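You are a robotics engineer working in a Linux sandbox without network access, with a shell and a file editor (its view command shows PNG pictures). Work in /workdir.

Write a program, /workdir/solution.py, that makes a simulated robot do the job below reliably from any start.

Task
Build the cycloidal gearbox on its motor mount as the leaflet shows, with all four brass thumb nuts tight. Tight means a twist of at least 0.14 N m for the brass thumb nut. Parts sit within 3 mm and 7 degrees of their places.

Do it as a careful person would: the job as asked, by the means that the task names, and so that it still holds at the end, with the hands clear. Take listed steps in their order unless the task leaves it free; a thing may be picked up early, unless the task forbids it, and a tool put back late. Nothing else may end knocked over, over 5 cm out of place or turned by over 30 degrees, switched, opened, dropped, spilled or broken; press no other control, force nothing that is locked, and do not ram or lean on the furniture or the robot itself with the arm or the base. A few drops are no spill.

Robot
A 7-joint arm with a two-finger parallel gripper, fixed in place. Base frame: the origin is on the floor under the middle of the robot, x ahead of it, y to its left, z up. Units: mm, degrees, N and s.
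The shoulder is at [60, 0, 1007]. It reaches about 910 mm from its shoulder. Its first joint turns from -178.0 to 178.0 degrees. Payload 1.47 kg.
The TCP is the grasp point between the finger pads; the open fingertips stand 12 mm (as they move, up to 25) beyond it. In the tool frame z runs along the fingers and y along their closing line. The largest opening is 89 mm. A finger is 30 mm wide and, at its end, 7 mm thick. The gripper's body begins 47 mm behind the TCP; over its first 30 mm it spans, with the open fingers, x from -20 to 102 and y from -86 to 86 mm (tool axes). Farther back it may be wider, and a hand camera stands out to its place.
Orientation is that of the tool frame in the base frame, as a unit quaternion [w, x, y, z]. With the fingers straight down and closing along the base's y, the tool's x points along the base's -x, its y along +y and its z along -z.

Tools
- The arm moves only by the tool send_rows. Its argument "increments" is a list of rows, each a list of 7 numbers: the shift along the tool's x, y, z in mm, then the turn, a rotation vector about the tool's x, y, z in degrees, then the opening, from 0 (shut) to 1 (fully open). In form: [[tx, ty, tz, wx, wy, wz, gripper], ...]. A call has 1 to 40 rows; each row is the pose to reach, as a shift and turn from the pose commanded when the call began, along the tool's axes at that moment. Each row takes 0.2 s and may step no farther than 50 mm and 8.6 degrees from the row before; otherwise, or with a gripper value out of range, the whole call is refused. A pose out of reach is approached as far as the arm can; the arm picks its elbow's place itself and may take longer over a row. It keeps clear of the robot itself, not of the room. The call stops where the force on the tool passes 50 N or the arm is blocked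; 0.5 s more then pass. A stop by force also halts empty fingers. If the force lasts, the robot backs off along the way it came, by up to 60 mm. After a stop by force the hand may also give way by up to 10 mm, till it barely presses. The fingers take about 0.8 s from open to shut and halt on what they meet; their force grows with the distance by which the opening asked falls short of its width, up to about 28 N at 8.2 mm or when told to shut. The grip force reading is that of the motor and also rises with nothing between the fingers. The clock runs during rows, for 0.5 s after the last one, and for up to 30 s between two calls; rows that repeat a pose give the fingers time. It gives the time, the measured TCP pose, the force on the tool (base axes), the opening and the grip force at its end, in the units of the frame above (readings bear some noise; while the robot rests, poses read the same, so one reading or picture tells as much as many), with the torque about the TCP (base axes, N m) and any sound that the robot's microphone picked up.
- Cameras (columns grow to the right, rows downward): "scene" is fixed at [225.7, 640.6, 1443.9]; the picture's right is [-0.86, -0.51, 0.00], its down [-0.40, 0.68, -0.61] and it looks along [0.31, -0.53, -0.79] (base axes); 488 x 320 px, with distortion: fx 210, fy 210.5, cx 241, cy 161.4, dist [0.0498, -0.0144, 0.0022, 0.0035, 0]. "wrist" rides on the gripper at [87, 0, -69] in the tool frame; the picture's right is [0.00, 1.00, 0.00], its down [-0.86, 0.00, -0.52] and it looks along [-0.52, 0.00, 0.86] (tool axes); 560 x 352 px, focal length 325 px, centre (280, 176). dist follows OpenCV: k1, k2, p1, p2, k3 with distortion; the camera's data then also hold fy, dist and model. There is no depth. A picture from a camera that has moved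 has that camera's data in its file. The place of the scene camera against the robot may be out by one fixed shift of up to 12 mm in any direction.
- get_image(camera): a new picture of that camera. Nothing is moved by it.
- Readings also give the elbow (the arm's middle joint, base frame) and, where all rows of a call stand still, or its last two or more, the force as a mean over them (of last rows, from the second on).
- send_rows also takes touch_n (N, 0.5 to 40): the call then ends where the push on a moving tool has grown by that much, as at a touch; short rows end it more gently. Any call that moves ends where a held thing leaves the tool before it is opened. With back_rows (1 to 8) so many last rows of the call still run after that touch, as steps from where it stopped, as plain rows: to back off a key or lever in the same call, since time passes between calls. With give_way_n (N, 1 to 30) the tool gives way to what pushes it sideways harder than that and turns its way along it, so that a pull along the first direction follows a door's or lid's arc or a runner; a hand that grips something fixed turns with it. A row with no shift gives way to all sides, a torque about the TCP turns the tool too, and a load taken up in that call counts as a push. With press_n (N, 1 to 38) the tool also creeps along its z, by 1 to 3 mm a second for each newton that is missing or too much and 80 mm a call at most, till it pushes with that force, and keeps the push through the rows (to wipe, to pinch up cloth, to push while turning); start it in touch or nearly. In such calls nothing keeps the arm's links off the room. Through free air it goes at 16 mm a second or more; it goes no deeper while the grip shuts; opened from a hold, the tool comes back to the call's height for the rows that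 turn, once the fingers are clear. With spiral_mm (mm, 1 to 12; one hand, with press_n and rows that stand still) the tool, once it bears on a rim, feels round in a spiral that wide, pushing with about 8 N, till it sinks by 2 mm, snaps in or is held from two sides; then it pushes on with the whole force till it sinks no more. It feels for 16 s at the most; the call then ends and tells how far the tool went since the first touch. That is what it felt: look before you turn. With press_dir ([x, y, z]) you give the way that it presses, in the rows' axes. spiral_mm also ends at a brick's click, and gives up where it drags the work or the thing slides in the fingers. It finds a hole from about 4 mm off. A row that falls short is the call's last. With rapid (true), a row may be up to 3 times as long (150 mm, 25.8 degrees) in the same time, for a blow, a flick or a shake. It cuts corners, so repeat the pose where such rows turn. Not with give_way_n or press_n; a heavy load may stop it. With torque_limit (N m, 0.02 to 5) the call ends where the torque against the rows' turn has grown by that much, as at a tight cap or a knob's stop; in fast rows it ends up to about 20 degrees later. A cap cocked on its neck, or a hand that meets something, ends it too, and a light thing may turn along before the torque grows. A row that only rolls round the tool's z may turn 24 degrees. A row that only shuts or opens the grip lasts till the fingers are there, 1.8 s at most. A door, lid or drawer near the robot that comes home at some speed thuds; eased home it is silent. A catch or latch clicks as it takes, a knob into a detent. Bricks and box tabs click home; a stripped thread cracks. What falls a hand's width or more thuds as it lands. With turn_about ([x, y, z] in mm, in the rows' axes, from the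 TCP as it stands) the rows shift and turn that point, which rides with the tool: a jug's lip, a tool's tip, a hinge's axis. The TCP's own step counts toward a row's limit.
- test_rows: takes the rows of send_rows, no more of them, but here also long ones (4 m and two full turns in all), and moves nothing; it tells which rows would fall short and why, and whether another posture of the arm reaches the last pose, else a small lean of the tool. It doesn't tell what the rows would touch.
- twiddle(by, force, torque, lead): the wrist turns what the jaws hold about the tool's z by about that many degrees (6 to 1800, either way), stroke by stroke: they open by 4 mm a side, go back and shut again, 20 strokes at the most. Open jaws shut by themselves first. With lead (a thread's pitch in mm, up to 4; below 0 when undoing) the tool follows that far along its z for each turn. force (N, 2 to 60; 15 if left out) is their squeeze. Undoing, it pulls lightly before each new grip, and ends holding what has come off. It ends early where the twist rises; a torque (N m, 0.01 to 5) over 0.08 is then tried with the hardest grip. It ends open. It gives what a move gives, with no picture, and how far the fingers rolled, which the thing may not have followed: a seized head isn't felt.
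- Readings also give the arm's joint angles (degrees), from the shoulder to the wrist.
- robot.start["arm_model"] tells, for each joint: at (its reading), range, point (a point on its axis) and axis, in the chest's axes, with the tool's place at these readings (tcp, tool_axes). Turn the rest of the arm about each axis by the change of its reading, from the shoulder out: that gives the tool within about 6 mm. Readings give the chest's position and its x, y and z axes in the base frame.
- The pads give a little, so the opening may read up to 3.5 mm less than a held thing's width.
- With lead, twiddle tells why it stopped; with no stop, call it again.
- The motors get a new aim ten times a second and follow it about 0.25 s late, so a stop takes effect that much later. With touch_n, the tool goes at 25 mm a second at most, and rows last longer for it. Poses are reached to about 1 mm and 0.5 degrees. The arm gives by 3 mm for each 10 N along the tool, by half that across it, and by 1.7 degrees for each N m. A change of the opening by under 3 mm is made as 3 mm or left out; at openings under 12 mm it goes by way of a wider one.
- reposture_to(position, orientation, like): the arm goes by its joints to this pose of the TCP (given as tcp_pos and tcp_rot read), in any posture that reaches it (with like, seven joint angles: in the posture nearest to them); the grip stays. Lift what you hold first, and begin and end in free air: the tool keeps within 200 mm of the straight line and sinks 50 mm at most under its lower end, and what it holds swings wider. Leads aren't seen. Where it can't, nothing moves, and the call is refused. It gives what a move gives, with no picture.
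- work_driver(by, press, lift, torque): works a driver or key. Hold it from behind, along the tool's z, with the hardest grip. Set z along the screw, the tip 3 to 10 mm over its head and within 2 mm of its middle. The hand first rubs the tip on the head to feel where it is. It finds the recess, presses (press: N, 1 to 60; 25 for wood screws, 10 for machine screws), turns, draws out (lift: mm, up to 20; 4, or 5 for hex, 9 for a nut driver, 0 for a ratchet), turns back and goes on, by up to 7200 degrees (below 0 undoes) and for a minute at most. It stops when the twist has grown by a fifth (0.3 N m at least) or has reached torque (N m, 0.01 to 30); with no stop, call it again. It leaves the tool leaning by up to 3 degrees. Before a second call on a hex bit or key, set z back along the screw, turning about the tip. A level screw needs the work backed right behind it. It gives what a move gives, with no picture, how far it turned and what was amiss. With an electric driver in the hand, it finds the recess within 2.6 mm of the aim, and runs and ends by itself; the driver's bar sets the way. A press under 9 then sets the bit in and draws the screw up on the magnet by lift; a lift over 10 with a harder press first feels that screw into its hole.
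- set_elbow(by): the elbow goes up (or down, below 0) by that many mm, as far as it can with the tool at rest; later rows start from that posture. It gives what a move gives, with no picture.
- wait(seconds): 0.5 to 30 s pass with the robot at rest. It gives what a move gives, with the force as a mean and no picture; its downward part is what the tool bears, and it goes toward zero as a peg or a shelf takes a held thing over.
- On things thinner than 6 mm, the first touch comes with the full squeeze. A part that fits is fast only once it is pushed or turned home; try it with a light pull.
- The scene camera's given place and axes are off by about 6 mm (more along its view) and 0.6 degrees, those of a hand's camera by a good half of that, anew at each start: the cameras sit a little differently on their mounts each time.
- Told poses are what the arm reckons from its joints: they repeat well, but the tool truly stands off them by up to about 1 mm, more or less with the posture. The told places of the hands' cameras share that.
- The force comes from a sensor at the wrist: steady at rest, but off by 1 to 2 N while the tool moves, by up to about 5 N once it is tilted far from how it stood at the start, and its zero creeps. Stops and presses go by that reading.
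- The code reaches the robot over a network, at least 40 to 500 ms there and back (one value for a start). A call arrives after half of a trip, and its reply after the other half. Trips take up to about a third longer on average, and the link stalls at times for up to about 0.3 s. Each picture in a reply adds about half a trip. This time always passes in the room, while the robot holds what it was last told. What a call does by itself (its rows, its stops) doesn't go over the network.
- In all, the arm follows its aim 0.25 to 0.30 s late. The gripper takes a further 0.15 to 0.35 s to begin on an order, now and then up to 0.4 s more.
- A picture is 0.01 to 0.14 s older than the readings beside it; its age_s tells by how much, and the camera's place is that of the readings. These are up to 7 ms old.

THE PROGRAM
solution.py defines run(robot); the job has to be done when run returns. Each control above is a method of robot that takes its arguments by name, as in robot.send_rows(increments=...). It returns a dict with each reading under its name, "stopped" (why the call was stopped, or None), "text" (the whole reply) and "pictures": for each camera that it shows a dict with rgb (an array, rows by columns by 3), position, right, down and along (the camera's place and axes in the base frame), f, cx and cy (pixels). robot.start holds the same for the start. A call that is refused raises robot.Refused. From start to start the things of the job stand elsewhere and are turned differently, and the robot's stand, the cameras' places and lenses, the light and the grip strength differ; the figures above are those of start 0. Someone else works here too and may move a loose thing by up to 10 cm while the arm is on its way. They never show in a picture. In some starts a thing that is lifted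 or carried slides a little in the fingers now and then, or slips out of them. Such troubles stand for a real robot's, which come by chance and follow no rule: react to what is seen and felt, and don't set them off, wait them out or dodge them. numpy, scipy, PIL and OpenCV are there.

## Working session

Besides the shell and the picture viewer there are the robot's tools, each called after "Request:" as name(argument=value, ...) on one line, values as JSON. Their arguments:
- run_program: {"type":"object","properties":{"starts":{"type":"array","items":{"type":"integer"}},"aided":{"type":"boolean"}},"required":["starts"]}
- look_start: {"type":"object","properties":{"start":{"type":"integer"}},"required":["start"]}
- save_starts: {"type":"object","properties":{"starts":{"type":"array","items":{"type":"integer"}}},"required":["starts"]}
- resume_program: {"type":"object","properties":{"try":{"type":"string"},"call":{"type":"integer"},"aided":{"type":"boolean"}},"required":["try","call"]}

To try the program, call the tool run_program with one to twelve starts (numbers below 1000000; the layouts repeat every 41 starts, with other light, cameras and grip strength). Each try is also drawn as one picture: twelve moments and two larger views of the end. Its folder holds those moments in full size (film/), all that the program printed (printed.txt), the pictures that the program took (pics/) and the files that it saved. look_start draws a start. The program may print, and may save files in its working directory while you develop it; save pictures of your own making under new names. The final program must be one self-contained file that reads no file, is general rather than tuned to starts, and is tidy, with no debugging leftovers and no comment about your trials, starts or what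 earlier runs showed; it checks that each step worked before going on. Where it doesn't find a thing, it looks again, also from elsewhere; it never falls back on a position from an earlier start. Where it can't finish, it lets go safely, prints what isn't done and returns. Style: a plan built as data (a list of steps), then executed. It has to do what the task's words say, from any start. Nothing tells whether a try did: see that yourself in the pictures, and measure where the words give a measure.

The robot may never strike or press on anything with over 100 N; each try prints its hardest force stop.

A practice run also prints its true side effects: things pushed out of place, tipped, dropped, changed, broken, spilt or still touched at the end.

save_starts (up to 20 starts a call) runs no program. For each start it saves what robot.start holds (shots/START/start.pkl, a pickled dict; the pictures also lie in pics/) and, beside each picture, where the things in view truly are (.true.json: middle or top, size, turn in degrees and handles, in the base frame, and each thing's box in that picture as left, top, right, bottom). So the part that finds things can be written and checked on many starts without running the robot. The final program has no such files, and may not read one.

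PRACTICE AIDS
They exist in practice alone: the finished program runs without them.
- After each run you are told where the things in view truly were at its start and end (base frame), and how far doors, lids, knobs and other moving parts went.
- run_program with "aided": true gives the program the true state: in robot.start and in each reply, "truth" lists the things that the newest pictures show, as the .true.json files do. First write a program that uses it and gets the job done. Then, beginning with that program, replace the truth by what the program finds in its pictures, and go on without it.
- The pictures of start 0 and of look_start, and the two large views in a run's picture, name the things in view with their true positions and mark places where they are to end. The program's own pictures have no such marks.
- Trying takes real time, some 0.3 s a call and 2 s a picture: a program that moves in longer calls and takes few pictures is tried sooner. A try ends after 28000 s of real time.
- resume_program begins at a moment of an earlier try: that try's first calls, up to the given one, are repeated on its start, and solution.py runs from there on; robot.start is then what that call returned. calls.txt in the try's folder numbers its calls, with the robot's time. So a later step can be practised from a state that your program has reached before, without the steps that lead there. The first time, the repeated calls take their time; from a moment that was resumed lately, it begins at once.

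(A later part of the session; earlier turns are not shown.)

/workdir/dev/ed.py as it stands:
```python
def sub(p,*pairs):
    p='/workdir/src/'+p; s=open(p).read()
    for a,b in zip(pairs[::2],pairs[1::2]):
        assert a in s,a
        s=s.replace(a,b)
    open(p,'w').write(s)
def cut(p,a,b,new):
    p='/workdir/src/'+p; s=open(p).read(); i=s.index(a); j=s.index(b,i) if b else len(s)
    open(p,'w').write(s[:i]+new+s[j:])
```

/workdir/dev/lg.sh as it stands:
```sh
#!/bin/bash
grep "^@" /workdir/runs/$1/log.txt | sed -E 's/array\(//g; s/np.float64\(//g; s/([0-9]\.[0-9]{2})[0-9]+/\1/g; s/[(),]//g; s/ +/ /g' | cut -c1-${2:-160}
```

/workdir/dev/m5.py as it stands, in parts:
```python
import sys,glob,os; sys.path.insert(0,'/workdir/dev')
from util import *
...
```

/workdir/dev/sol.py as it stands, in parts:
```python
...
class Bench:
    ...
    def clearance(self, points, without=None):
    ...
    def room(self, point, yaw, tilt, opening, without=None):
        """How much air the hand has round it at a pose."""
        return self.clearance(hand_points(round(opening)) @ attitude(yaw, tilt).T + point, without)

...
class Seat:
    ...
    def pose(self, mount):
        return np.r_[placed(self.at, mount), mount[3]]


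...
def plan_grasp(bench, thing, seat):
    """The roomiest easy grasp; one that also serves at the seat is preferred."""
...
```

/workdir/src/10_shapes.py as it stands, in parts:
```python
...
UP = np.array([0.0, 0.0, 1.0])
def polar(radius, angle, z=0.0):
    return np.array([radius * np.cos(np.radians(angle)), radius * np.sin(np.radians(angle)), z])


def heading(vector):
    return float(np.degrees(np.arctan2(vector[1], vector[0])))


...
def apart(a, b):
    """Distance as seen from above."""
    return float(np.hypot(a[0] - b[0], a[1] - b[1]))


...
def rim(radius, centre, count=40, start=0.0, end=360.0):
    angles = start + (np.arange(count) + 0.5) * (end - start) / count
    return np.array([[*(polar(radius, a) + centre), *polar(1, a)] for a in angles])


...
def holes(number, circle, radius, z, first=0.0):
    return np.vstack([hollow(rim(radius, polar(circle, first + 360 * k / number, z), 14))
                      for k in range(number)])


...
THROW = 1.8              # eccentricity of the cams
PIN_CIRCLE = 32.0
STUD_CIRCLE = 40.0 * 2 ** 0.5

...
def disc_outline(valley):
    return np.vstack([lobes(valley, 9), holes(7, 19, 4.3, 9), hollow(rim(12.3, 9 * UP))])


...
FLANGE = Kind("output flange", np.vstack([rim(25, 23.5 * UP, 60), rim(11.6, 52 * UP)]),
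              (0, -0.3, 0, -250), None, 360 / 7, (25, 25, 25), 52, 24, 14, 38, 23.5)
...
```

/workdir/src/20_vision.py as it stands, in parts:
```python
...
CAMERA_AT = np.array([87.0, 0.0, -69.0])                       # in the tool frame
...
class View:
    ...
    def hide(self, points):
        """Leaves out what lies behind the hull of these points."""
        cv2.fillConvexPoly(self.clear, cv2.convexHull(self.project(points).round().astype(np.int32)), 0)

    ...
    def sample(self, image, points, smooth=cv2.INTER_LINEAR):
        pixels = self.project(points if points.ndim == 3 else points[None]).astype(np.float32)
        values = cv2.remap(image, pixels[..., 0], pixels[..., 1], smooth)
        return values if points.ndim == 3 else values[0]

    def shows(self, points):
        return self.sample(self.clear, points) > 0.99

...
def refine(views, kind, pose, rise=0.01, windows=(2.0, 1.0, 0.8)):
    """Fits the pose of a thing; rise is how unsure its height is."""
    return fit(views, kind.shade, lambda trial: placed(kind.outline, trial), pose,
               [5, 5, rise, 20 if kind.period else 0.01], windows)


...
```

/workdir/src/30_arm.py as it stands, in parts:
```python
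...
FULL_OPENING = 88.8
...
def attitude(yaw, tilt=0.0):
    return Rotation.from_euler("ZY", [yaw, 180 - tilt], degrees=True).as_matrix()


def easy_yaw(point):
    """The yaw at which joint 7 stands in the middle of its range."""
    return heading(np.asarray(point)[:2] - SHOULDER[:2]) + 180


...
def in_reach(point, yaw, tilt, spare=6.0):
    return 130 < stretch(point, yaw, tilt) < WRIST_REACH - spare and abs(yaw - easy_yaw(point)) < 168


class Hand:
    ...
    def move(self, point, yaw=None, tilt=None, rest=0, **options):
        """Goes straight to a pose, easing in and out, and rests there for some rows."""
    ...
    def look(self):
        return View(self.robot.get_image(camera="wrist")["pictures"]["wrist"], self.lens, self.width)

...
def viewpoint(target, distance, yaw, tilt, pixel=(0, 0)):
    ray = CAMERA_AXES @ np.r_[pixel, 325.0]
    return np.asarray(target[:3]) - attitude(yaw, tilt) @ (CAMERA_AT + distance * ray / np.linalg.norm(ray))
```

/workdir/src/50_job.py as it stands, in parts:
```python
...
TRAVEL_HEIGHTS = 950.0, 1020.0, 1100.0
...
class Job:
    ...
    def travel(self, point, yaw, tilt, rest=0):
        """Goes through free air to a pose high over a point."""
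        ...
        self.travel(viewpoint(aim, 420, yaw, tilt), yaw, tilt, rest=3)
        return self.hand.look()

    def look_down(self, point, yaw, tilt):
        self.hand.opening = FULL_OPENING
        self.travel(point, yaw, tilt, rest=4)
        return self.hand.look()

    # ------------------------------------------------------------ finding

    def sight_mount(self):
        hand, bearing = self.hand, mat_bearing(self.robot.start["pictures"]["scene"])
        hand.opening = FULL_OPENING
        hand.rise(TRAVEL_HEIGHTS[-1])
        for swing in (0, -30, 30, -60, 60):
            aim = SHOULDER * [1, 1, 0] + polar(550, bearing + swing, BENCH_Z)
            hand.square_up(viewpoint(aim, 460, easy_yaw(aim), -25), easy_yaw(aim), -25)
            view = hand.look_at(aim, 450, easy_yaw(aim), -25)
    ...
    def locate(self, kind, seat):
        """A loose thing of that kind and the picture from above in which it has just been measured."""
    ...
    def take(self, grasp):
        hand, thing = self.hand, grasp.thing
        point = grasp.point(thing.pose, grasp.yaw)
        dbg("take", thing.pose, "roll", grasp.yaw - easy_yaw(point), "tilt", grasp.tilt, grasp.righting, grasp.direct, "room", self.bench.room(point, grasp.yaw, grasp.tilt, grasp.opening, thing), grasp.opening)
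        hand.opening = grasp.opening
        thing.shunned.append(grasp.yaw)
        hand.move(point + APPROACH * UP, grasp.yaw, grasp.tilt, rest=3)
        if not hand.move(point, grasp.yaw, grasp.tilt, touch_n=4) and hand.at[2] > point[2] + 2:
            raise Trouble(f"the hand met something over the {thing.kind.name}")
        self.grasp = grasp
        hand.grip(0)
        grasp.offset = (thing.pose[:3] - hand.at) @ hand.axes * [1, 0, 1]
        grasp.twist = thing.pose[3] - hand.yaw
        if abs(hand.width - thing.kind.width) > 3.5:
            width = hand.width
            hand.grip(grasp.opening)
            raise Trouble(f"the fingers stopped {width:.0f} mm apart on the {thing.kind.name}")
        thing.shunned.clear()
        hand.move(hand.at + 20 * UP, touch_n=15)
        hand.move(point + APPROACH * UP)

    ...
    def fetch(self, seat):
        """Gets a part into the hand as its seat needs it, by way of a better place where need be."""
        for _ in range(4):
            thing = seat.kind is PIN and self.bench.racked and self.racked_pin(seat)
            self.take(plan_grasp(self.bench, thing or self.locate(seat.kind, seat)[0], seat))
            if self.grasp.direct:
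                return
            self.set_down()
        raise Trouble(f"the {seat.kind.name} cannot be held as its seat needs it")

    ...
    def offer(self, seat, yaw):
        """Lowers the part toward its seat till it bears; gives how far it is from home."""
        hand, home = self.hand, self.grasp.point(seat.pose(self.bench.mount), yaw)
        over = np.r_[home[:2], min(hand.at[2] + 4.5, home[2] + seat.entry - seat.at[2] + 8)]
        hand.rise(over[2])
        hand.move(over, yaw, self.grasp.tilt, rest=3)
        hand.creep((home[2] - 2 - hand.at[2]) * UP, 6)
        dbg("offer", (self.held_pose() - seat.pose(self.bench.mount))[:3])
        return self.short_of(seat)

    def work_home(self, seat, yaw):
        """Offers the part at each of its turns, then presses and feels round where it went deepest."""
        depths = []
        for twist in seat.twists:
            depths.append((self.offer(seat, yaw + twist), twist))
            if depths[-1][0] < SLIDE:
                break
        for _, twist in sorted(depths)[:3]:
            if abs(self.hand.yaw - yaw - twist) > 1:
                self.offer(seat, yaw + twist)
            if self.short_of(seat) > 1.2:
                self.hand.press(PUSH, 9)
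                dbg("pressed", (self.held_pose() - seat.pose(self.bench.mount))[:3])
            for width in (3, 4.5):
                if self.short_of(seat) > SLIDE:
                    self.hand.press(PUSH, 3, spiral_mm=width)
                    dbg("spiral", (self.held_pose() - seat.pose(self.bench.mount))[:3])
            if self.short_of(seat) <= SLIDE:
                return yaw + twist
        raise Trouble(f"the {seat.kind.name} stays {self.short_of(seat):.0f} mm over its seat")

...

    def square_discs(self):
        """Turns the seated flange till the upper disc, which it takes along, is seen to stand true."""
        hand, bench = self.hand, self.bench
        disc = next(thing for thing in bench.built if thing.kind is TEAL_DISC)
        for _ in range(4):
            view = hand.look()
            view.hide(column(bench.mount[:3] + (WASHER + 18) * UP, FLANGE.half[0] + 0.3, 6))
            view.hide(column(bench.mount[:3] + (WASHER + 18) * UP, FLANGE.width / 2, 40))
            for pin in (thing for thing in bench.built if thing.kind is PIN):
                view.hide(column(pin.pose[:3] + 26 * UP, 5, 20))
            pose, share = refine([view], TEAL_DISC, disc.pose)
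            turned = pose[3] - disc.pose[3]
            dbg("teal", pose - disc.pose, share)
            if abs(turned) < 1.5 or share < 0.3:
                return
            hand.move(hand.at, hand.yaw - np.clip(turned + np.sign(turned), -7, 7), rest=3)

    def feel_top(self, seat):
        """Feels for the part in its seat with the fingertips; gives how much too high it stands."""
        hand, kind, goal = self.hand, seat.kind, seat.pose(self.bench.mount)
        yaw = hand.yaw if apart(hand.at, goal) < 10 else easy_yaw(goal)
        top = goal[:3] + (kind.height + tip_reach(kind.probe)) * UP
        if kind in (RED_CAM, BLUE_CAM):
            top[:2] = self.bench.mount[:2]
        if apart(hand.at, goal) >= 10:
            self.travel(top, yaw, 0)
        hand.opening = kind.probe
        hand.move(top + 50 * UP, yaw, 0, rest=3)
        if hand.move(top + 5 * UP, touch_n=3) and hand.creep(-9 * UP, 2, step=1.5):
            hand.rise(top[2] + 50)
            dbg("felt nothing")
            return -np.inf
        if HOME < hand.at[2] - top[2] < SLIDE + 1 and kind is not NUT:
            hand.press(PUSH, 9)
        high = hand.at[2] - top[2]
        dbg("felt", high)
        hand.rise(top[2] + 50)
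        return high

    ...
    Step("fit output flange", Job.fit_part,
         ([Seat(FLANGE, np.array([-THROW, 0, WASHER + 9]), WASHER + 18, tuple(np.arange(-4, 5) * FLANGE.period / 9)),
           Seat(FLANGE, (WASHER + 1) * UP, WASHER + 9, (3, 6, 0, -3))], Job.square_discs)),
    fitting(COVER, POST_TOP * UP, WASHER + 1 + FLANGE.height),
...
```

```bash
cd /workdir && cat > dev/e1.py <<'E'
import sys; sys.path.insert(0,'/workdir/dev')
from ed import *
cut('50_job.py','    def square_discs','    def feel_top','')
sub('50_job.py','''    # ------------------------------------------------------------ finding
''','''    def look_aslant(self, thing):
        """Takes a low picture of a thing's foot, from a side where nothing is in the way."""
        bench, foot, tilt = self.bench, thing.pose[:3], 18

        def merit(choice):
            point, yaw = choice
            sight = np.linspace(foot, point + attitude(yaw, tilt) @ CAMERA_AT, 30)
            return (min(bench.clearance(sight, thing), 25) + 2 * min(bench.room(point, yaw, tilt, FULL_OPENING), 25)
                    + 100 * in_reach(point, yaw, tilt) - abs(yaw - easy_yaw(point)) / 20 - apart(point, foot) / 10)

        point, yaw = max(((viewpoint(foot, distance, yaw, tilt, (0, 60)), yaw) for distance in (240, 290, 340)
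                          for yaw in easy_yaw(foot) + np.arange(-150, 151, 15)), key=merit)
        self.travel(point, yaw, tilt)
        self.hand.move(point, rest=4, touch_n=10)
        return self.hand.look()

    # ------------------------------------------------------------ finding
''',
'''            self.take(plan_grasp(self.bench, thing or self.locate(seat.kind, seat)[0], seat))
''','''            thing = thing or self.locate(seat.kind, seat)[0]
            if thing.kind is FLANGE and plan_grasp(self.bench, thing, seat).direct:
                thing.pose[3] = flange_yaw(self.look_aslant(thing), thing.pose)
            self.take(plan_grasp(self.bench, thing, seat))
''',
'''        hand.opening = grasp.opening
        thing.shunned''','''        if apart(hand.at, point) > 60 or hand.at[2] < TRAVEL_HEIGHTS[0] - 10:
            self.travel(point, grasp.yaw, grasp.tilt)
        hand.opening = grasp.opening
        thing.shunned''',
'(home[2] - 2 - hand.at[2])','(home[2] - 0.6 - hand.at[2])',
'''                return yaw + twist
''','''                return yaw + twist + 4 * np.sign(twist)
''',
'''then presses and feels round where it went deepest."""''','''then presses and feels round where it went deepest.

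        Gives the tool's yaw in the middle of the part's play."""''',
'tuple(np.arange(-4, 5) * FLANGE.period / 9)','(0, 8.6, -8.6, 17.1, -17.1, 25.7)',
'(3, 6, 0, -3))], Job.square_discs)),','(0, 3, -3))],)),')
open('/workdir/src/20_vision.py','a').write('''def flange_yaw(view, pose):
    """The yaw of the standing flange, by the edges of the drive pins that show under its plate."""
    across = polar(1, heading(pose[:3] - view.place) + 90)
    foot = pose[:3] + across * (across @ (refine([view], FLANGE, pose)[0] - pose)[:3])
    view.hide(rim(FLANGE.half[0] + 0.5, foot + 17 * UP)[:, :3])
    image = np.log(view.rgb.mean(2) + 10)

    def contrast(yaw):
        points = foot + [polar(DRIVE_CIRCLE, yaw + k * FLANGE.period, z) for k in range(7) for z in range(1, 14)]
        shades = [view.sample(image, points + way * across, cv2.INTER_CUBIC) for way in (-3.5, -1.3, 1.3, 3.5)]
        edges = np.sqrt(np.abs((shades[0] - shades[1]) * (shades[3] - shades[2])))
        return np.average(edges, weights=view.shows(points) + 1e-6)

    return max(np.arange(0, FLANGE.period, 0.5), key=contrast)


''')
sub('10_shapes.py','PIN_CIRCLE = 32.0\n','DRIVE_CIRCLE = 19.0\nPIN_CIRCLE = 32.0\n','holes(7, 19,','holes(7, DRIVE_CIRCLE,')
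E
python3 dev/e1.py; tail -32 src/20_vision.py | head -16; ./build.sh dev/t_short.py
```

```text
    if share < 0.6:
        raise Trouble("the close views of the mount do not agree")
    return numbers[:8], numbers[8:]


def shaft_flat(view, mount):
    """The yaw of the flat on the motor shaft: on that side its bright end is cut away."""
    mount, _ = refine([view], MOUNT, mount, windows=(1.0,))
    edge = [[2.7, y, SHAFT_TOP - 0.8] for y in (-1, 0, 1)]
    sides = sorted((view.sample(view.rgb, placed(edge, [*mount[:3], yaw])).mean(), yaw)
                   for yaw in mount[3] + np.arange(0, 360, 90))
    if sides[0][0] > 0.8 * sides[1][0]:
        raise Trouble("the flat of the motor shaft is not seen")
    return sides[0][1]
```

Request:
run_program(starts=[1,3,4,6,8,9,11,14,15,17,18,19], aided=true)

```text
start 1: the program ran to its end; ended at 793 s after 408 calls; force stops 0; side effects: none; picture: runs/021_start1/film.png
truly, at the start (base frame, mm): red cam middle [578.0, 241.0, 744.0], turned 102.0 degrees; bronze bush middle [234.0, 384.0, 744.0], turned -142.0 degrees; orange lobed disc middle [447.0, 98.0, 744.0], turned -130.0 degrees; blue cam middle [509.0, 454.0, 744.0], turned -85.0 degrees; bronze bush middle [534.0, 319.0, 744.0], turned -17.0 degrees; teal lobed disc middle [441.0, 247.0, 744.0], turned 65.0 degrees; dark output flange middle [328.0, 308.0, 766.0], turned 37.0 degrees; square gearbox cover middle [160.0, 466.0, 752.0], turned -150.0 degrees; brass thumb nut middle [469.0, 493.0, 747.0], turned -81.0 degrees; brass thumb nut middle [187.0, 572.0, 747.0], turned -105.0 degrees; brass thumb nut middle [399.0, 618.0, 747.0], turned -87.0 degrees; brass thumb nut middle [375.0, 575.0, 747.0], turned 5.0 degrees
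truly, at the end (base frame, mm): steel ring pin middle [415.0, 383.0, 813.0], turned -30.0 degrees; steel ring pin middle [393.0, 392.0, 813.0], turned -75.0 degrees; steel ring pin middle [383.0, 415.0, 813.0], turned -28.0 degrees; steel ring pin middle [392.0, 438.0, 813.0], turned -65.0 degrees; steel ring pin middle [415.0, 447.0, 813.0], turned -30.0 degrees; steel ring pin middle [438.0, 438.0, 813.0], turned -75.0 degrees; steel ring pin middle [447.0, 415.0, 813.0], turned -30.0 degrees; steel ring pin middle [438.0, 392.0, 813.0], turned -66.0 degrees; dark output flange middle [415.0, 415.0, 830.0], turned 114.0 degrees; square gearbox cover middle [415.0, 415.0, 840.0], turned -135.0 degrees; brass thumb nut middle [469.0, 493.0, 747.0], turned -81.0 degrees; brass thumb nut middle [187.0, 572.0, 747.0], turned -105.0 degrees; brass thumb nut middle [399.0, 618.0, 747.0], turned -87.0 degrees; brass thumb nut middle [375.0, 575.0, 747.0], turned 5.0 degrees; wooden pin block middle [278.0, 577.0, 750.0], turned -49.0 degrees; gearbox leaflet middle [675.0, 526.0, 873.0], turned -36.0 degrees
screw on thumb nut 1: the hand cannot get at the thumb nut
screw on thumb nut 1: the hand cannot get at the thumb nut
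screw on thumb nut 1: the hand cannot get at the thumb nut
screw on thumb nut 1: the hand cannot get at the thumb nut
screw on thumb nut 1: the hand cannot get at the thumb nut
screw on thumb nut 1: the hand cannot get at the thumb nut
screw on thumb nut 1: the hand cannot get at the thumb nut
Not done: screw on thumb nut 1; screw on thumb nut 2; screw on thumb nut 3; screw on thumb nut 4
real s 613 cpu 42

start 3: the program ran to its end; ended at 823 s after 368 calls; force stops 0; side effects: none; picture: runs/021_start3/film.png
truly, at the start (base frame, mm): bronze bush middle [640.0, -422.0, 744.0], turned -95.0 degrees; orange lobed disc middle [379.0, -411.0, 744.0], turned -34.0 degrees; bronze bush middle [632.0, -226.0, 744.0], turned 168.0 degrees; teal lobed disc middle [529.0, -439.0, 744.0], turned -43.0 degrees; steel ring pin middle [571.0, 138.0, 768.0], turned -75.0 degrees; steel ring pin middle [579.0, 109.0, 768.0], turned -75.0 degrees; steel ring pin middle [587.0, 80.0, 768.0], turned -75.0 degrees; steel ring pin middle [594.0, 51.0, 768.0], turned -75.0 degrees; steel ring pin middle [602.0, 146.0, 768.0], turned -75.0 degrees; steel ring pin middle [610.0, 117.0, 768.0], turned -75.0 degrees; steel ring pin middle [618.0, 88.0, 768.0], turned -75.0 degrees; steel ring pin middle [625.0, 59.0, 768.0], turned -75.0 degrees; dark output flange middle [679.0, -162.0, 766.0], turned 149.0 degrees; square gearbox cover middle [447.0, 69.0, 752.0], turned -88.0 degrees; brass thumb nut middle [444.0, -70.0, 747.0], turned -3.0 degrees; brass thumb nut middle [574.0, -44.0, 747.0], turned -20.0 degrees
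truly, at the end (base frame, mm): bronze bush middle [640.0, -411.0, 752.0], turned -31.0 degrees; orange lobed disc middle [536.0, -151.0, 806.0], turned 10.0 degrees; teal lobed disc middle [529.0, -439.0, 744.0], turned -43.0 degrees; dark output flange middle [679.0, -162.0, 766.0], turned 149.0 degrees; square gearbox cover middle [447.0, 69.0, 752.0], turned -88.0 degrees; brass thumb nut middle [560.0, -323.0, 747.0], turned 156.0 degrees; purple stepper driver middle [665.0, -585.0, 751.0], turned -86.0 degrees; black relay middle [585.0, -595.0, 757.0], turned 2.0 degrees; gearbox leaflet middle [840.0, -218.0, 873.0], turned -93.0 degrees; purple stepper driver middle [665.0, -643.0, 751.0], turned 95.0 degrees; blue processor module middle [513.0, -635.0, 749.0], turned -2.0 degrees; black relay middle [585.0, -670.0, 757.0], turned -96.0 degrees
fit red cam: the fingers hold nothing
fit red cam: the red cam stays 11 mm over its seat
fit orange disc: the arm did not get to [ 537. -152.  950.  180.    0.]: stopped in row 9: the held thing left the tool; the commanded pose is now the
fit orange disc: the fingers hold nothing
fit bronze bush 2: the fingers hold nothing
fit bronze bush 2: no loose bronze bush is found
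fit bronze bush 2: no loose bronze bush is found
fit bronze bush 2: no loose bronze bush is found
fit bronze bush 2: no loose bronze bush is found
fit bronze bush 2: no loose bronze bush is found
fit bronze bush 2: no loose bronze bush is found
Not done: fit bronze bush 2; fit teal disc; fit ring pin 1; fit ring pin 2; fit ring pin 3; fit ring pin 4; fit ring pin 5; fit ring pin 6; fit ring pin 7; fit 
real s 533 cpu 87

start 4: the program ran to its end; ended at 1060 s after 427 calls; force stops 0; side effects: none; picture: runs/021_start4/film.png
truly, at the start (base frame, mm): red cam middle [633.0, 228.0, 744.0], turned -29.0 degrees; bronze bush middle [622.0, 286.0, 744.0], turned -111.0 degrees; orange lobed disc middle [768.0, 283.0, 744.0], turned -144.0 degrees; blue cam middle [477.0, 62.0, 744.0], turned -65.0 degrees; bronze bush middle [567.0, 339.0, 744.0], turned 66.0 degrees; teal lobed disc middle [596.0, 420.0, 744.0], turned 77.0 degrees; steel ring pin middle [286.0, 580.0, 768.0], turned -58.0 degrees; steel ring pin middle [302.0, 554.0, 768.0], turned -58.0 degrees; steel ring pin middle [318.0, 529.0, 768.0], turned -58.0 degrees; steel ring pin middle [333.0, 503.0, 768.0], turned -58.0 degrees; steel ring pin middle [313.0, 597.0, 768.0], turned -58.0 degrees; steel ring pin middle [329.0, 571.0, 768.0], turned -58.0 degrees; steel ring pin middle [345.0, 546.0, 768.0], turned -58.0 degrees; steel ring pin middle [361.0, 520.0, 768.0], turned -58.0 degrees; dark output flange middle [601.0, 133.0, 766.0], turned 9.0 degrees; square gearbox cover middle [203.0, 466.0, 752.0], turned -61.0 degrees
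truly, at the end (base frame, mm): steel ring pin middle [451.0, 348.0, 813.0], turned -40.0 degrees; steel ring pin middle [451.0, 412.0, 813.0], turned -40.0 degrees; steel ring pin middle [473.0, 402.0, 813.0], turned -70.0 degrees; steel ring pin middle [482.0, 380.0, 813.0], turned -118.0 degrees; steel ring pin middle [473.0, 357.0, 813.0], turned -74.0 degrees; dark output flange middle [451.0, 380.0, 830.0], turned 58.0 degrees; square gearbox cover middle [451.0, 379.0, 840.0], turned -45.0 degrees; brass thumb nut middle [448.0, 509.0, 747.0], turned -105.0 degrees; brass thumb nut middle [354.0, 343.0, 747.0], turned -171.0 degrees; brass thumb nut middle [338.0, 262.0, 747.0], turned 64.0 degrees; brass thumb nut middle [507.0, 380.0, 845.0], turned 82.0 degrees; gearbox leaflet middle [666.0, 619.0, 873.0], turned -47.0 degrees; wooden pin block middle [323.0, 550.0, 750.0], turned -58.0 degrees; black relay middle [799.0, 99.0, 757.0], turned 47.0 degrees; purple stepper driver middle [849.0, 163.0, 751.0], turned -41.0 degrees
The gearbox is built and its four thumb nuts are tight.
real s 684 cpu 42

start 6: the program ran to its end; ended at 764 s after 381 calls; force stops 0; side effects: none; picture: runs/021_start6/film.png
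truly, at the start (base frame, mm): red cam middle [671.0, 339.0, 744.0], turned 127.0 degrees; bronze bush middle [562.0, 68.0, 744.0], turned -25.0 degrees; orange lobed disc middle [654.0, 182.0, 744.0], turned 154.0 degrees; blue cam middle [673.0, 58.0, 744.0], turned -37.0 degrees; bronze bush middle [767.0, 121.0, 744.0], turned 128.0 degrees; teal lobed disc middle [459.0, 151.0, 744.0], turned 99.0 degrees; steel ring pin middle [427.0, 519.0, 768.0], turned -73.0 degrees; steel ring pin middle [436.0, 490.0, 768.0], turned -73.0 degrees; steel ring pin middle [445.0, 461.0, 768.0], turned -73.0 degrees; steel ring pin middle [453.0, 433.0, 768.0], turned -73.0 degrees; steel ring pin middle [458.0, 528.0, 768.0], turned -73.0 degrees; steel ring pin middle [467.0, 499.0, 768.0], turned -73.0 degrees; steel ring pin middle [475.0, 471.0, 768.0], turned -73.0 degrees; steel ring pin middle [484.0, 442.0, 768.0], turned -73.0 degrees; dark output flange middle [703.0, 264.0, 766.0], turned -37.0 degrees; square gearbox cover middle [325.0, 329.0, 752.0], turned 171.0 degrees
truly, at the end (base frame, mm): orange lobed disc middle [524.0, 308.0, 806.0], turned -149.0 degrees; blue cam middle [520.0, 310.0, 816.0], turned -46.0 degrees; bronze bush middle [520.0, 310.0, 815.0], turned 125.0 degrees; teal lobed disc middle [521.0, 310.0, 815.0], turned 134.0 degrees; steel ring pin middle [521.0, 277.0, 813.0], turned -131.0 degrees; steel ring pin middle [499.0, 286.0, 813.0], turned -87.0 degrees; steel ring pin middle [489.0, 309.0, 813.0], turned -115.0 degrees; steel ring pin middle [499.0, 332.0, 813.0], turned -75.0 degrees; steel ring pin middle [521.0, 341.0, 813.0], turned -133.0 degrees; steel ring pin middle [544.0, 332.0, 813.0], turned -74.0 degrees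; steel ring pin middle [553.0, 309.0, 813.0], turned -120.0 degrees; steel ring pin middle [544.0, 286.0, 813.0], turned -64.0 degrees; dark output flange middle [703.0, 264.0, 766.0], turned -37.0 degrees; square gearbox cover middle [325.0, 329.0, 752.0], turned 171.0 degrees; brass thumb nut middle [428.0, 259.0, 747.0], turned 56.0 degrees; brass thumb nut middle [539.0, 169.0, 747.0], turned -104.0 degrees
fit orange disc: the hand met something over the orange disc
fit bronze bush 2: the fingers hold nothing
fit output flange: the arm did not get to [718. 162. 950.  97.  18.]: out of reach
fit output flange: the arm did not get to [717. 163. 950.  97.  18.]: out of reach
fit output flange: the arm did not get to [718. 163. 950.  97.  18.]: out of reach
fit output flange: the arm did not get to [718. 162. 950.  97.  18.]: out of reach
fit output flange: the arm did not get to [718. 163. 950.  97.  18.]: out of reach
fit output flange: the arm did not get to [718. 162. 950.  97.  18.]: out of reach
fit output flange: the arm did not get to [718. 162. 950.  97.  18.]: out of reach
Not done: fit output flange; fit cover; screw on thumb nut 1; screw on thumb nut 2; screw on thumb nut 3; screw on thumb nut 4
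real s 506 cpu 46

start 8: the program ran to its end; ended at 904 s after 410 calls; force stops 0; side effects: none; picture: runs/021_start8/film.png
truly, at the start (base frame, mm): red cam middle [252.0, 347.0, 744.0], turned -65.0 degrees; bronze bush middle [284.0, 284.0, 744.0], turned 146.0 degrees; orange lobed disc middle [475.0, 434.0, 744.0], turned 59.0 degrees; blue cam middle [475.0, 47.0, 744.0], turned -103.0 degrees; bronze bush middle [442.0, 278.0, 744.0], turned 145.0 degrees; teal lobed disc middle [566.0, 115.0, 744.0], turned 171.0 degrees; steel ring pin middle [278.0, 604.0, 768.0], turned -75.0 degrees; steel ring pin middle [286.0, 576.0, 768.0], turned -75.0 degrees; steel ring pin middle [293.0, 547.0, 768.0], turned -75.0 degrees; steel ring pin middle [301.0, 518.0, 768.0], turned -75.0 degrees; steel ring pin middle [309.0, 613.0, 768.0], turned -75.0 degrees; steel ring pin middle [317.0, 584.0, 768.0], turned -75.0 degrees; steel ring pin middle [324.0, 555.0, 768.0], turned -75.0 degrees; steel ring pin middle [332.0, 526.0, 768.0], turned -75.0 degrees; dark output flange middle [516.0, 219.0, 766.0], turned -157.0 degrees; square gearbox cover middle [171.0, 411.0, 752.0], turned 49.0 degrees
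truly, at the end (base frame, mm): steel ring pin middle [380.0, 348.0, 813.0], turned -60.0 degrees; steel ring pin middle [380.0, 412.0, 813.0], turned -49.0 degrees; steel ring pin middle [402.0, 402.0, 813.0], turned -94.0 degrees; steel ring pin middle [412.0, 380.0, 813.0], turned -49.0 degrees; steel ring pin middle [402.0, 357.0, 813.0], turned -93.0 degrees; dark output flange middle [379.0, 380.0, 830.0], turned -148.0 degrees; square gearbox cover middle [380.0, 380.0, 840.0], turned 45.0 degrees; brass thumb nut middle [256.0, 238.0, 747.0], turned 130.0 degrees; brass thumb nut middle [482.0, 332.0, 747.0], turned 20.0 degrees; brass thumb nut middle [288.0, 362.0, 747.0], turned -134.0 degrees; brass thumb nut middle [436.0, 380.0, 845.0], turned -129.0 degrees; gearbox leaflet middle [569.0, 604.0, 873.0], turned -55.0 degrees; wooden pin block middle [305.0, 565.0, 750.0], turned -75.0 degrees; black relay middle [728.0, 99.0, 757.0], turned 47.0 degrees; purple stepper driver middle [778.0, 163.0, 751.0], turned -41.0 degrees
The gearbox is built and its four thumb nuts are tight.
real s 633 cpu 42

start 9: the program ran to its end; ended at 933 s after 403 calls; force stops 0; side effects: none; picture: runs/021_start9/film.png
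truly, at the start (base frame, mm): red cam middle [609.0, 353.0, 744.0], turned -11.0 degrees; bronze bush middle [436.0, 146.0, 744.0], turned -32.0 degrees; orange lobed disc middle [704.0, 173.0, 744.0], turned -179.0 degrees; blue cam middle [526.0, 218.0, 744.0], turned 174.0 degrees; bronze bush middle [484.0, 109.0, 744.0], turned -40.0 degrees; teal lobed disc middle [521.0, 17.0, 744.0], turned -41.0 degrees; steel ring pin middle [317.0, 501.0, 768.0], turned -21.0 degrees; steel ring pin middle [345.0, 491.0, 768.0], turned -21.0 degrees; steel ring pin middle [373.0, 480.0, 768.0], turned -21.0 degrees; steel ring pin middle [401.0, 469.0, 768.0], turned -21.0 degrees; steel ring pin middle [328.0, 531.0, 768.0], turned -21.0 degrees; steel ring pin middle [356.0, 520.0, 768.0], turned -21.0 degrees; steel ring pin middle [384.0, 510.0, 768.0], turned -21.0 degrees; steel ring pin middle [412.0, 499.0, 768.0], turned -21.0 degrees; dark output flange middle [648.0, 242.0, 766.0], turned -50.0 degrees; square gearbox cover middle [359.0, 286.0, 752.0], turned 158.0 degrees
truly, at the end (base frame, mm): steel ring pin middle [486.0, 312.0, 813.0], turned 9.0 degrees; steel ring pin middle [454.0, 344.0, 813.0], turned -80.0 degrees; steel ring pin middle [463.0, 367.0, 813.0], turned -25.0 degrees; steel ring pin middle [486.0, 376.0, 813.0], turned -82.0 degrees; steel ring pin middle [508.0, 367.0, 813.0], turned -35.0 degrees; steel ring pin middle [518.0, 344.0, 813.0], turned -81.0 degrees; steel ring pin middle [508.0, 322.0, 813.0], turned -36.0 degrees; dark output flange middle [486.0, 344.0, 830.0], turned -45.0 degrees; square gearbox cover middle [486.0, 344.0, 840.0], turned 135.0 degrees; brass thumb nut middle [504.0, 511.0, 747.0], turned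 -143.0 degrees; brass thumb nut middle [282.0, 350.0, 747.0], turned 24.0 degrees; brass thumb nut middle [556.0, 182.0, 747.0], turned 60.0 degrees; brass thumb nut middle [542.0, 344.0, 845.0], turned 40.0 degrees; gearbox leaflet middle [720.0, 554.0, 873.0], turned -39.0 degrees; wooden pin block middle [364.0, 500.0, 750.0], turned -21.0 degrees; black relay middle [834.0, 64.0, 757.0], turned 47.0 degrees
The gearbox is built and its four thumb nuts are tight.
real s 657 cpu 42

start 11: the program ran to its end; ended at 1255 s after 502 calls; force stops 0; side effects: none; picture: runs/021_start11/film.png
truly, at the start (base frame, mm): red cam middle [207.0, 305.0, 744.0], turned 117.0 degrees; bronze bush middle [640.0, 111.0, 744.0], turned -108.0 degrees; orange lobed disc middle [550.0, 86.0, 744.0], turned 61.0 degrees; blue cam middle [287.0, 352.0, 744.0], turned -83.0 degrees; bronze bush middle [403.0, 242.0, 744.0], turned 5.0 degrees; teal lobed disc middle [485.0, 202.0, 744.0], turned -166.0 degrees; steel ring pin middle [288.0, 581.0, 768.0], turned -65.0 degrees; steel ring pin middle [300.0, 554.0, 768.0], turned -65.0 degrees; steel ring pin middle [313.0, 526.0, 768.0], turned -65.0 degrees; steel ring pin middle [325.0, 499.0, 768.0], turned -65.0 degrees; steel ring pin middle [317.0, 594.0, 768.0], turned -65.0 degrees; steel ring pin middle [329.0, 567.0, 768.0], turned -65.0 degrees; steel ring pin middle [342.0, 540.0, 768.0], turned -65.0 degrees; steel ring pin middle [354.0, 512.0, 768.0], turned -65.0 degrees; dark output flange middle [571.0, 322.0, 766.0], turned 101.0 degrees; square gearbox cover middle [197.0, 473.0, 752.0], turned -155.0 degrees
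truly, at the end (base frame, mm): steel ring pin middle [392.0, 367.0, 813.0], turned -87.0 degrees; steel ring pin middle [415.0, 377.0, 813.0], turned -40.0 degrees; steel ring pin middle [438.0, 367.0, 813.0], turned -86.0 degrees; steel ring pin middle [447.0, 344.0, 813.0], turned -131.0 degrees; steel ring pin middle [438.0, 322.0, 813.0], turned -86.0 degrees; dark output flange middle [415.0, 344.0, 830.0], turned 110.0 degrees; square gearbox cover middle [415.0, 345.0, 840.0], turned 135.0 degrees; brass thumb nut middle [225.0, 248.0, 747.0], turned 45.0 degrees; brass thumb nut middle [472.0, 344.0, 845.0], turned -139.0 degrees; brass thumb nut middle [352.0, 267.0, 747.0], turned 36.0 degrees; brass thumb nut middle [319.0, 686.0, 747.0], turned 5.0 degrees; gearbox leaflet middle [618.0, 571.0, 873.0], turned -53.0 degrees; wooden pin block middle [321.0, 547.0, 750.0], turned -65.0 degrees
fit bronze bush 1: the bronze bush is not felt in its place
fit bronze bush 1: the bronze bush is not felt in its place
fit bronze bush 1: the bronze bush stays 5 mm over its seat
The gearbox is built and its four thumb nuts are tight.
real s 933 cpu 51

start 14: the program ran to its end; ended at 1115 s after 450 calls; force stops 0; side effects: none; picture: runs/021_start14/film.png
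truly, at the start (base frame, mm): red cam middle [687.0, 259.0, 744.0], turned -140.0 degrees; bronze bush middle [707.0, 116.0, 744.0], turned 166.0 degrees; orange lobed disc middle [465.0, 105.0, 744.0], turned 16.0 degrees; blue cam middle [160.0, 316.0, 744.0], turned -72.0 degrees; bronze bush middle [406.0, 200.0, 744.0], turned -52.0 degrees; teal lobed disc middle [617.0, 285.0, 744.0], turned -8.0 degrees; steel ring pin middle [412.0, 465.0, 768.0], turned -35.0 degrees; steel ring pin middle [431.0, 491.0, 768.0], turned -35.0 degrees; dark output flange middle [596.0, 174.0, 766.0], turned -146.0 degrees; square gearbox cover middle [301.0, 397.0, 752.0], turned -165.0 degrees; brass thumb nut middle [232.0, 525.0, 747.0], turned 106.0 degrees; brass thumb nut middle [285.0, 184.0, 747.0], turned -20.0 degrees; brass thumb nut middle [154.0, 390.0, 747.0], turned -39.0 degrees; brass thumb nut middle [357.0, 227.0, 747.0], turned -82.0 degrees
truly, at the end (base frame, mm): steel ring pin middle [450.0, 277.0, 813.0], turned -90.0 degrees; steel ring pin middle [418.0, 309.0, 813.0], turned -81.0 degrees; steel ring pin middle [428.0, 332.0, 813.0], turned -35.0 degrees; steel ring pin middle [450.0, 341.0, 813.0], turned -90.0 degrees; steel ring pin middle [473.0, 332.0, 813.0], turned -46.0 degrees; steel ring pin middle [482.0, 309.0, 813.0], turned -90.0 degrees; steel ring pin middle [473.0, 287.0, 813.0], turned -35.0 degrees; dark output flange middle [450.0, 309.0, 830.0], turned -149.0 degrees; square gearbox cover middle [451.0, 310.0, 840.0], turned 135.0 degrees; brass thumb nut middle [507.0, 309.0, 845.0], turned 57.0 degrees; brass thumb nut middle [285.0, 184.0, 747.0], turned -20.0 degrees; brass thumb nut middle [154.0, 390.0, 747.0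], turned -39.0 degrees; brass thumb nut middle [357.0, 227.0, 747.0], turned -82.0 degrees; wooden pin block middle [458.0, 452.0, 750.0], turned -36.0 degrees; gearbox leaflet middle [696.0, 479.0, 873.0], turned -52.0 degrees
fit bronze bush 1: the bronze bush stays 5 mm over its seat
fit bronze bush 1: the fingers hold nothing
The gearbox is built and its four thumb nuts are tight.
real s 760 cpu 44

start 15: the program ran to its end; ended at 977 s after 425 calls; force stops 0; side effects: none; picture: runs/021_start15/film.png
truly, at the start (base frame, mm): red cam middle [367.0, 154.0, 744.0], turned -155.0 degrees; bronze bush middle [496.0, 351.0, 744.0], turned 122.0 degrees; orange lobed disc middle [495.0, 232.0, 744.0], turned 75.0 degrees; blue cam middle [422.0, 263.0, 744.0], turned -112.0 degrees; bronze bush middle [463.0, 103.0, 744.0], turned 129.0 degrees; teal lobed disc middle [559.0, 143.0, 744.0], turned -51.0 degrees; steel ring pin middle [259.0, 618.0, 768.0], turned -22.0 degrees; steel ring pin middle [287.0, 607.0, 768.0], turned -22.0 degrees; steel ring pin middle [315.0, 595.0, 768.0], turned -22.0 degrees; steel ring pin middle [342.0, 584.0, 768.0], turned -22.0 degrees; steel ring pin middle [271.0, 647.0, 768.0], turned -22.0 degrees; steel ring pin middle [299.0, 636.0, 768.0], turned -22.0 degrees; steel ring pin middle [326.0, 625.0, 768.0], turned -22.0 degrees; steel ring pin middle [354.0, 614.0, 768.0], turned -22.0 degrees; dark output flange middle [597.0, 358.0, 766.0], turned -56.0 degrees; square gearbox cover middle [176.0, 383.0, 752.0], turned -142.0 degrees
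truly, at the end (base frame, mm): steel ring pin middle [380.0, 348.0, 813.0], turned 0.0 degrees; steel ring pin middle [412.0, 380.0, 813.0], turned 0.0 degrees; steel ring pin middle [402.0, 357.0, 813.0], turned -45.0 degrees; dark output flange middle [380.0, 380.0, 830.0], turned -46.0 degrees; square gearbox cover middle [380.0, 380.0, 840.0], turned -135.0 degrees; brass thumb nut middle [340.0, 736.0, 747.0], turned 112.0 degrees; brass thumb nut middle [436.0, 380.0, 845.0], turned 78.0 degrees; brass thumb nut middle [209.0, 497.0, 747.0], turned 84.0 degrees; brass thumb nut middle [149.0, 524.0, 747.0], turned -112.0 degrees; gearbox leaflet middle [656.0, 550.0, 873.0], turned -44.0 degrees; wooden pin block middle [307.0, 616.0, 750.0], turned -22.0 degrees; black relay middle [728.0, 99.0, 757.0], turned 47.0 degrees; purple stepper driver middle [778.0, 163.0, 751.0], turned -41.0 degrees
fit red cam: the fingers hold nothing
The gearbox is built and its four thumb nuts are tight.
real s 659 cpu 43

start 17: the program ran to its end; ended at 1244 s after 472 calls; force stops 0; side effects: none; picture: runs/021_start17/film.png
truly, at the start (base frame, mm): red cam middle [369.0, 348.0, 744.0], turned -46.0 degrees; bronze bush middle [350.0, 310.0, 744.0], turned 68.0 degrees; orange lobed disc middle [729.0, 124.0, 744.0], turned -24.0 degrees; blue cam middle [555.0, 267.0, 744.0], turned -149.0 degrees; bronze bush middle [634.0, 339.0, 744.0], turned 147.0 degrees; teal lobed disc middle [775.0, 327.0, 744.0], turned 127.0 degrees; steel ring pin middle [381.0, 594.0, 768.0], turned -29.0 degrees; steel ring pin middle [407.0, 579.0, 768.0], turned -29.0 degrees; steel ring pin middle [433.0, 565.0, 768.0], turned -29.0 degrees;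 steel ring pin middle [460.0, 550.0, 768.0], turned -29.0 degrees; steel ring pin middle [397.0, 622.0, 768.0], turned -29.0 degrees; steel ring pin middle [423.0, 607.0, 768.0], turned -29.0 degrees; steel ring pin middle [449.0, 593.0, 768.0], turned -29.0 degrees; steel ring pin middle [475.0, 578.0, 768.0], turned -29.0 degrees; dark output flange middle [801.0, 223.0, 766.0], turned 173.0 degrees; square gearbox cover middle [254.0, 462.0, 752.0], turned -153.0 degrees
truly, at the end (base frame, mm): steel ring pin middle [521.0, 348.0, 813.0], turned -90.0 degrees; steel ring pin middle [498.0, 357.0, 813.0], turned -44.0 degrees; steel ring pin middle [489.0, 380.0, 813.0], turned -90.0 degrees; steel ring pin middle [498.0, 402.0, 813.0], turned -43.0 degrees; steel ring pin middle [521.0, 412.0, 813.0], turned -89.0 degrees; steel ring pin middle [544.0, 403.0, 813.0], turned -45.0 degrees; steel ring pin middle [553.0, 380.0, 813.0], turned -90.0 degrees; steel ring pin middle [544.0, 357.0, 813.0], turned 33.0 degrees; dark output flange middle [521.0, 380.0, 830.0], turned -146.0 degrees; square gearbox cover middle [521.0, 380.0, 840.0], turned 135.0 degrees; brass thumb nut middle [402.0, 436.0, 747.0], turned -47.0 degrees; brass thumb nut middle [417.0, 244.0, 747.0], turned -77.0 degrees; brass thumb nut middle [578.0, 380.0, 845.0], turned 6.0 degrees; brass thumb nut middle [507.0, 128.0, 747.0], turned 87.0 degrees; gearbox leaflet middle [762.0, 576.0, 873.0], turned -39.0 degrees; wooden pin block middle [428.0, 586.0, 750.0], turned -29.0 degrees
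fit bronze bush 1: the fingers hold nothing
The gearbox is built and its four thumb nuts are tight.
real s 821 cpu 47

start 18: the program ran to its end; ended at 581 s after 240 calls; force stops 0; side effects: none; picture: runs/021_start18/film.png
truly, at the start (base frame, mm): orange lobed disc middle [318.0, -220.0, 744.0], turned -146.0 degrees; blue cam middle [401.0, -482.0, 744.0], turned -153.0 degrees; bronze bush middle [591.0, -133.0, 744.0], turned 33.0 degrees; teal lobed disc middle [529.0, -326.0, 744.0], turned 138.0 degrees; steel ring pin middle [535.0, 60.0, 768.0], turned -70.0 degrees; steel ring pin middle [545.0, 32.0, 768.0], turned -70.0 degrees; steel ring pin middle [555.0, 4.0, 768.0], turned -70.0 degrees; steel ring pin middle [566.0, -25.0, 768.0], turned -70.0 degrees; steel ring pin middle [565.0, 71.0, 768.0], turned -70.0 degrees; steel ring pin middle [575.0, 43.0, 768.0], turned -70.0 degrees; steel ring pin middle [585.0, 15.0, 768.0], turned -70.0 degrees; steel ring pin middle [596.0, -14.0, 768.0], turned -70.0 degrees; dark output flange middle [531.0, -421.0, 766.0], turned 160.0 degrees; square gearbox cover middle [383.0, 83.0, 752.0], turned 87.0 degrees; brass thumb nut middle [446.0, -25.0, 747.0], turned 154.0 degrees; brass thumb nut middle [478.0, 74.0, 747.0], turned -9.0 degrees
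truly, at the end (base frame, mm): red cam middle [487.0, -152.0, 806.0], turned -91.0 degrees; bronze bush middle [380.0, -132.0, 744.0], turned -178.0 degrees; orange lobed disc middle [487.0, -150.0, 806.0], turned -91.0 degrees; blue cam middle [487.0, -148.0, 815.0], turned -89.0 degrees; bronze bush middle [487.0, -151.0, 806.0], turned 44.0 degrees; teal lobed disc middle [529.0, -326.0, 744.0], turned 138.0 degrees; steel ring pin middle [535.0, 60.0, 768.0], turned -70.0 degrees; steel ring pin middle [545.0, 32.0, 768.0], turned -70.0 degrees; steel ring pin middle [555.0, 4.0, 768.0], turned -70.0 degrees; steel ring pin middle [566.0, -25.0, 768.0], turned -70.0 degrees; steel ring pin middle [565.0, 71.0, 768.0], turned -70.0 degrees; steel ring pin middle [575.0, 43.0, 768.0], turned -70.0 degrees; steel ring pin middle [585.0, 15.0, 768.0], turned -70.0 degrees; steel ring pin middle [596.0, -14.0, 768.0], turned -70.0 degrees; dark output flange middle [531.0, -421.0, 766.0], turned 160.0 degrees; square gearbox cover middle [383.0, 83.0, 752.0], turned 87.0 degrees
fit bronze bush 2: no loose bronze bush is found
fit bronze bush 2: no loose bronze bush is found
fit bronze bush 2: no loose bronze bush is found
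fit bronze bush 2: no loose bronze bush is found
fit bronze bush 2: no loose bronze bush is found
fit bronze bush 2: no loose bronze bush is found
fit bronze bush 2: no loose bronze bush is found
Not done: fit bronze bush 2; fit teal disc; fit ring pin 1; fit ring pin 2; fit ring pin 3; fit ring pin 4; fit ring pin 5; fit ring pin 6; fit ring pin 7; fit 
real s 356 cpu 68

start 19: the program ran to its end; ended at 1049 s after 427 calls; force stops 0; side effects: none; picture: runs/021_start19/film.png
truly, at the start (base frame, mm): bronze bush middle [601.0, -92.0, 744.0], turned 159.0 degrees; orange lobed disc middle [390.0, -300.0, 744.0], turned -11.0 degrees; blue cam middle [367.0, -99.0, 744.0], turned -53.0 degrees; bronze bush middle [626.0, -363.0, 744.0], turned 33.0 degrees; teal lobed disc middle [484.0, -287.0, 744.0], turned 144.0 degrees; steel ring pin middle [574.0, 169.0, 768.0], turned -106.0 degrees; steel ring pin middle [566.0, 141.0, 768.0], turned -106.0 degrees; steel ring pin middle [557.0, 112.0, 768.0], turned -106.0 degrees; steel ring pin middle [549.0, 83.0, 768.0], turned -106.0 degrees; steel ring pin middle [605.0, 160.0, 768.0], turned -106.0 degrees; steel ring pin middle [596.0, 132.0, 768.0], turned -106.0 degrees; steel ring pin middle [588.0, 103.0, 768.0], turned -106.0 degrees; steel ring pin middle [580.0, 74.0, 768.0], turned -106.0 degrees; dark output flange middle [573.0, -273.0, 766.0], turned -89.0 degrees; square gearbox cover middle [402.0, 133.0, 752.0], turned -175.0 degrees; brass thumb nut middle [434.0, -15.0, 747.0], turned 45.0 degrees
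truly, at the end (base frame, mm): steel ring pin middle [464.0, -122.0, 813.0], turned -161.0 degrees; steel ring pin middle [464.0, -77.0, 813.0], turned -165.0 degrees; steel ring pin middle [487.0, -68.0, 813.0], turned -120.0 degrees; steel ring pin middle [510.0, -77.0, 813.0], turned -162.0 degrees; steel ring pin middle [519.0, -100.0, 813.0], turned -116.0 degrees; steel ring pin middle [510.0, -122.0, 813.0], turned -162.0 degrees; steel ring pin middle [487.0, -132.0, 813.0], turned -110.0 degrees; dark output flange middle [487.0, -100.0, 830.0], turned -90.0 degrees; square gearbox cover middle [488.0, -100.0, 840.0], turned -180.0 degrees; brass thumb nut middle [434.0, -15.0, 747.0], turned 45.0 degrees; brass thumb nut middle [415.0, -62.0, 747.0], turned -90.0 degrees; brass thumb nut middle [527.0, -140.0, 845.0], turned -160.0 degrees; gearbox leaflet middle [769.0, -34.0, 873.0], turned -95.0 degrees; wooden pin block middle [576.0, 121.0, 750.0], turned -106.0 degrees; black relay middle [535.0, -545.0, 757.0], turned 2.0 degrees
fit output flange: the fingers hold nothing
The gearbox is built and its four thumb nuts are tight.
real s 692 cpu 42
```

```bash
cd /workdir; python3 dev/yaws.py $(cd runs; ls -d 021_*) | sed -E 's/#[0-9]+//g' | cut -c1-150 | awk '/^==/{printf "\n%s:",$2; next}{printf " |%s",$0}' | sed -E 's/ +/ /g; s/ cam//g'; echo; for s in 4 8 9 17; do dev/lg.sh 021_start$s | grep -E "felt" | cut -d' ' -f3 | tr '\n' ' '; dev/lg.sh 021_start$s | grep -E "nudge"| tr '\n' ' '; echo; done
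```

```text
021_start1: | red s2:-4 s3:-2 s3:-1 s3:1 s3:0 s3:1 s4:2 s4:1 | orange s4:1 s4:0 s4:1 s7:0 s7:1 s10:0 s16:1 s16:2 s16:3 | blue s5:6 s5:8 s5:7 s6:6 s6:4 s6:0 s7:-1 s7:-2 s7:-1 s7:0 s7:6 s7:3 s7:2 s8:0 s11:1 s16:2 | teal s7:0 s7:1 s7:0 s7:1 s8:0 s16:1 s16:3 s16:4 s16:5 | flange s16:2 s16:3 s16:6 s16:5
021_start11: | red s2:6 s2:5 s3:6 s3:0 s3:5 s3:4 s3:1 s3:0 s3:4 s3:3 s4:5 s4:7 s4:8 s4:5 s4:1 s4:0 s6:-1 | orange s4:0 s7:1 s10:0 s15:1 | blue s5:-4 s6:-1 s7:0 s7:-1 s7:0 s7:-1 | teal s7:0 s9:1 s10:0 s13:-1 s15:0 s16:1 | flange s16:2 s16:1 s16:2 s16:1
021_start14: | red s2:-1 s2:-2 s2:-3 s3:-1 s3:-2 s3:-4 s3:-6 s3:-11 s3:-7 s4:-5 s4:-4 s4:-3 | orange s4:0 | blue s5:-1 s6:-3 s7:-2 s7:0 s7:-1 s7:0 s16:1 | teal s7:0 s7:1 s8:0 | flange s16:0 s16:-1
021_start15: | red s2:-1 s3:0 s4:1 | orange s4:0 s14:1 s16:0 | blue s5:6 s7:2 s7:0 | teal s7:0 s16:-1 | flange s16:-1 s16:-2 s16:-1
021_start17: | red s2:6 s2:4 s3:2 s3:3 s4:5 s4:4 s4:3 | orange s4:0 s7:-1 s10:0 s12:-1 s16:0 | blue s5:-2 s5:-1 s6:0 s14:-2 s14:-3 | teal s7:0 s10:1 s12:0 s12:-1 s16:0 s16:1 | flange s16:3 s16:2
021_start18: | red s2:2 s3:-3 s4:-2 s6:-1 | orange s4:0 s4:-1 | blue s5:0 s5:1
021_start19: | red s2:6 s2:5 s3:3 s4:0 s4:-2 s4:-1 s4:-2 s4:-1 s4:0 s5:-1 | orange s4:0 s12:-1 s15:0 s16:-1 | blue s5:-2 s5:-1 s7:-2 s7:-1 s7:-2 s7:-1 s9:-2 s11:-1 | teal s7:0 s13:-1 s15:1 s16:0 | flange s16:0
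021_start3: | red s2:0 s2:1 s2:2 s3:5 s3:4 s4:3 s4:4 s4:3 s4:2 s5:1 | orange s4:-1 s4:-2 s5:-3 | blue s5:2 s5:1
021_start4: | red s2:-3 s3:-5 s3:-3 s3:-2 s3:-3 s4:-4 s4:-3 s4:-2 s4:-1 s7:0 s13:-1 | orange s4:0 s17:-1 | blue s5:6 s5:8 s7:3 s7:1 s7:0 s13:-1 | teal s7:0 s13:-1 | flange s16:0
021_start6: | red s2:1 s2:0 s3:-3 s3:-6 s4:-2 s4:0 s7:1 s13:0 | orange s4:0 s13:-1 | blue s5:0 s6:-2 s6:-1 s7:0 s7:1 s13:-1 | teal s7:0 s13:-1
021_start8: | red s2:7 s3:4 s4:5 s4:3 s6:1 s7:0 | orange s4:0 s11:-1 s14:0 | blue s5:6 s5:5 s6:2 s6:1 s7:0 | teal s7:1 s11:0 | flange s16:1 s16:0
021_start9: | red s2:4 s3:0 s4:1 s4:-1 s4:3 s4:9 s6:8 s10:7 | orange s4:0 s4:-1 s7:0 s7:-1 s7:0 s7:-1 s7:0 s8:-1 s9:-2 s13:-3 s13:-2 s15:-1 s16:0 | blue s5:0 s5:-1 s6:-4 s7:0 | teal s7:0 s8:-1 s10:-2 s14:-1 s16:0 | flange s16:0
-0.17 -0.18 -0.14 -0.17 -0.28 0.06 -0.32 -0.42 -0.32 -0.52 -0.52 -0.62 -0.32 -0.72 0.85 -0.3 -0.04 @118 nudge [-2.33 0.37 0. ] [ 2.19 -0.37 0.6 ] @178 nudge [-0.14 -0.28 0.1 ] [1.06 0.07 0.4 ] 
-0.17 0.12 -0.04 0.03 -0.18 0.26 -0.32 -0.52 -0.32 -0.62 -0.52 -0.42 -0.52 -0.52 1.15 -0.1 -0.24 @93 nudge [-1.63 -0.49 0. ] [ 2.83 -1.27 0.8 ] @157 nudge [-0.21 -0.35 0. ] [ 1.2 -0.64 0.8 ] 
-0.27 -0.18 -0.04 -0.17 -0.28 -0.14 -0.62 -0.72 -0.72 -0.72 -0.52 -0.62 -0.62 -0.62 0.85 -0.3 -0.14 @96 nudge [0. 0.14 0. ] [-0.21 -0.49 -0.5 ] @160 nudge [-0.14 -0.14 0. ] [0.42 0.71 0.1 ] 
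-0.07 0.02 0.16 -0.17 0.02 -0.04 -0.52 -0.52 -0.72 -0.42 -0.52 -0.42 -0.42 -0.42 0.75 -0.1 -0.04 @108 nudge [-1.77 -0.07 0. ] [ 2.33 -0.22 -0.2 ] @185 nudge [-0.07 0.07 0. ] [ 1.56 -0.14 0. ] 
```

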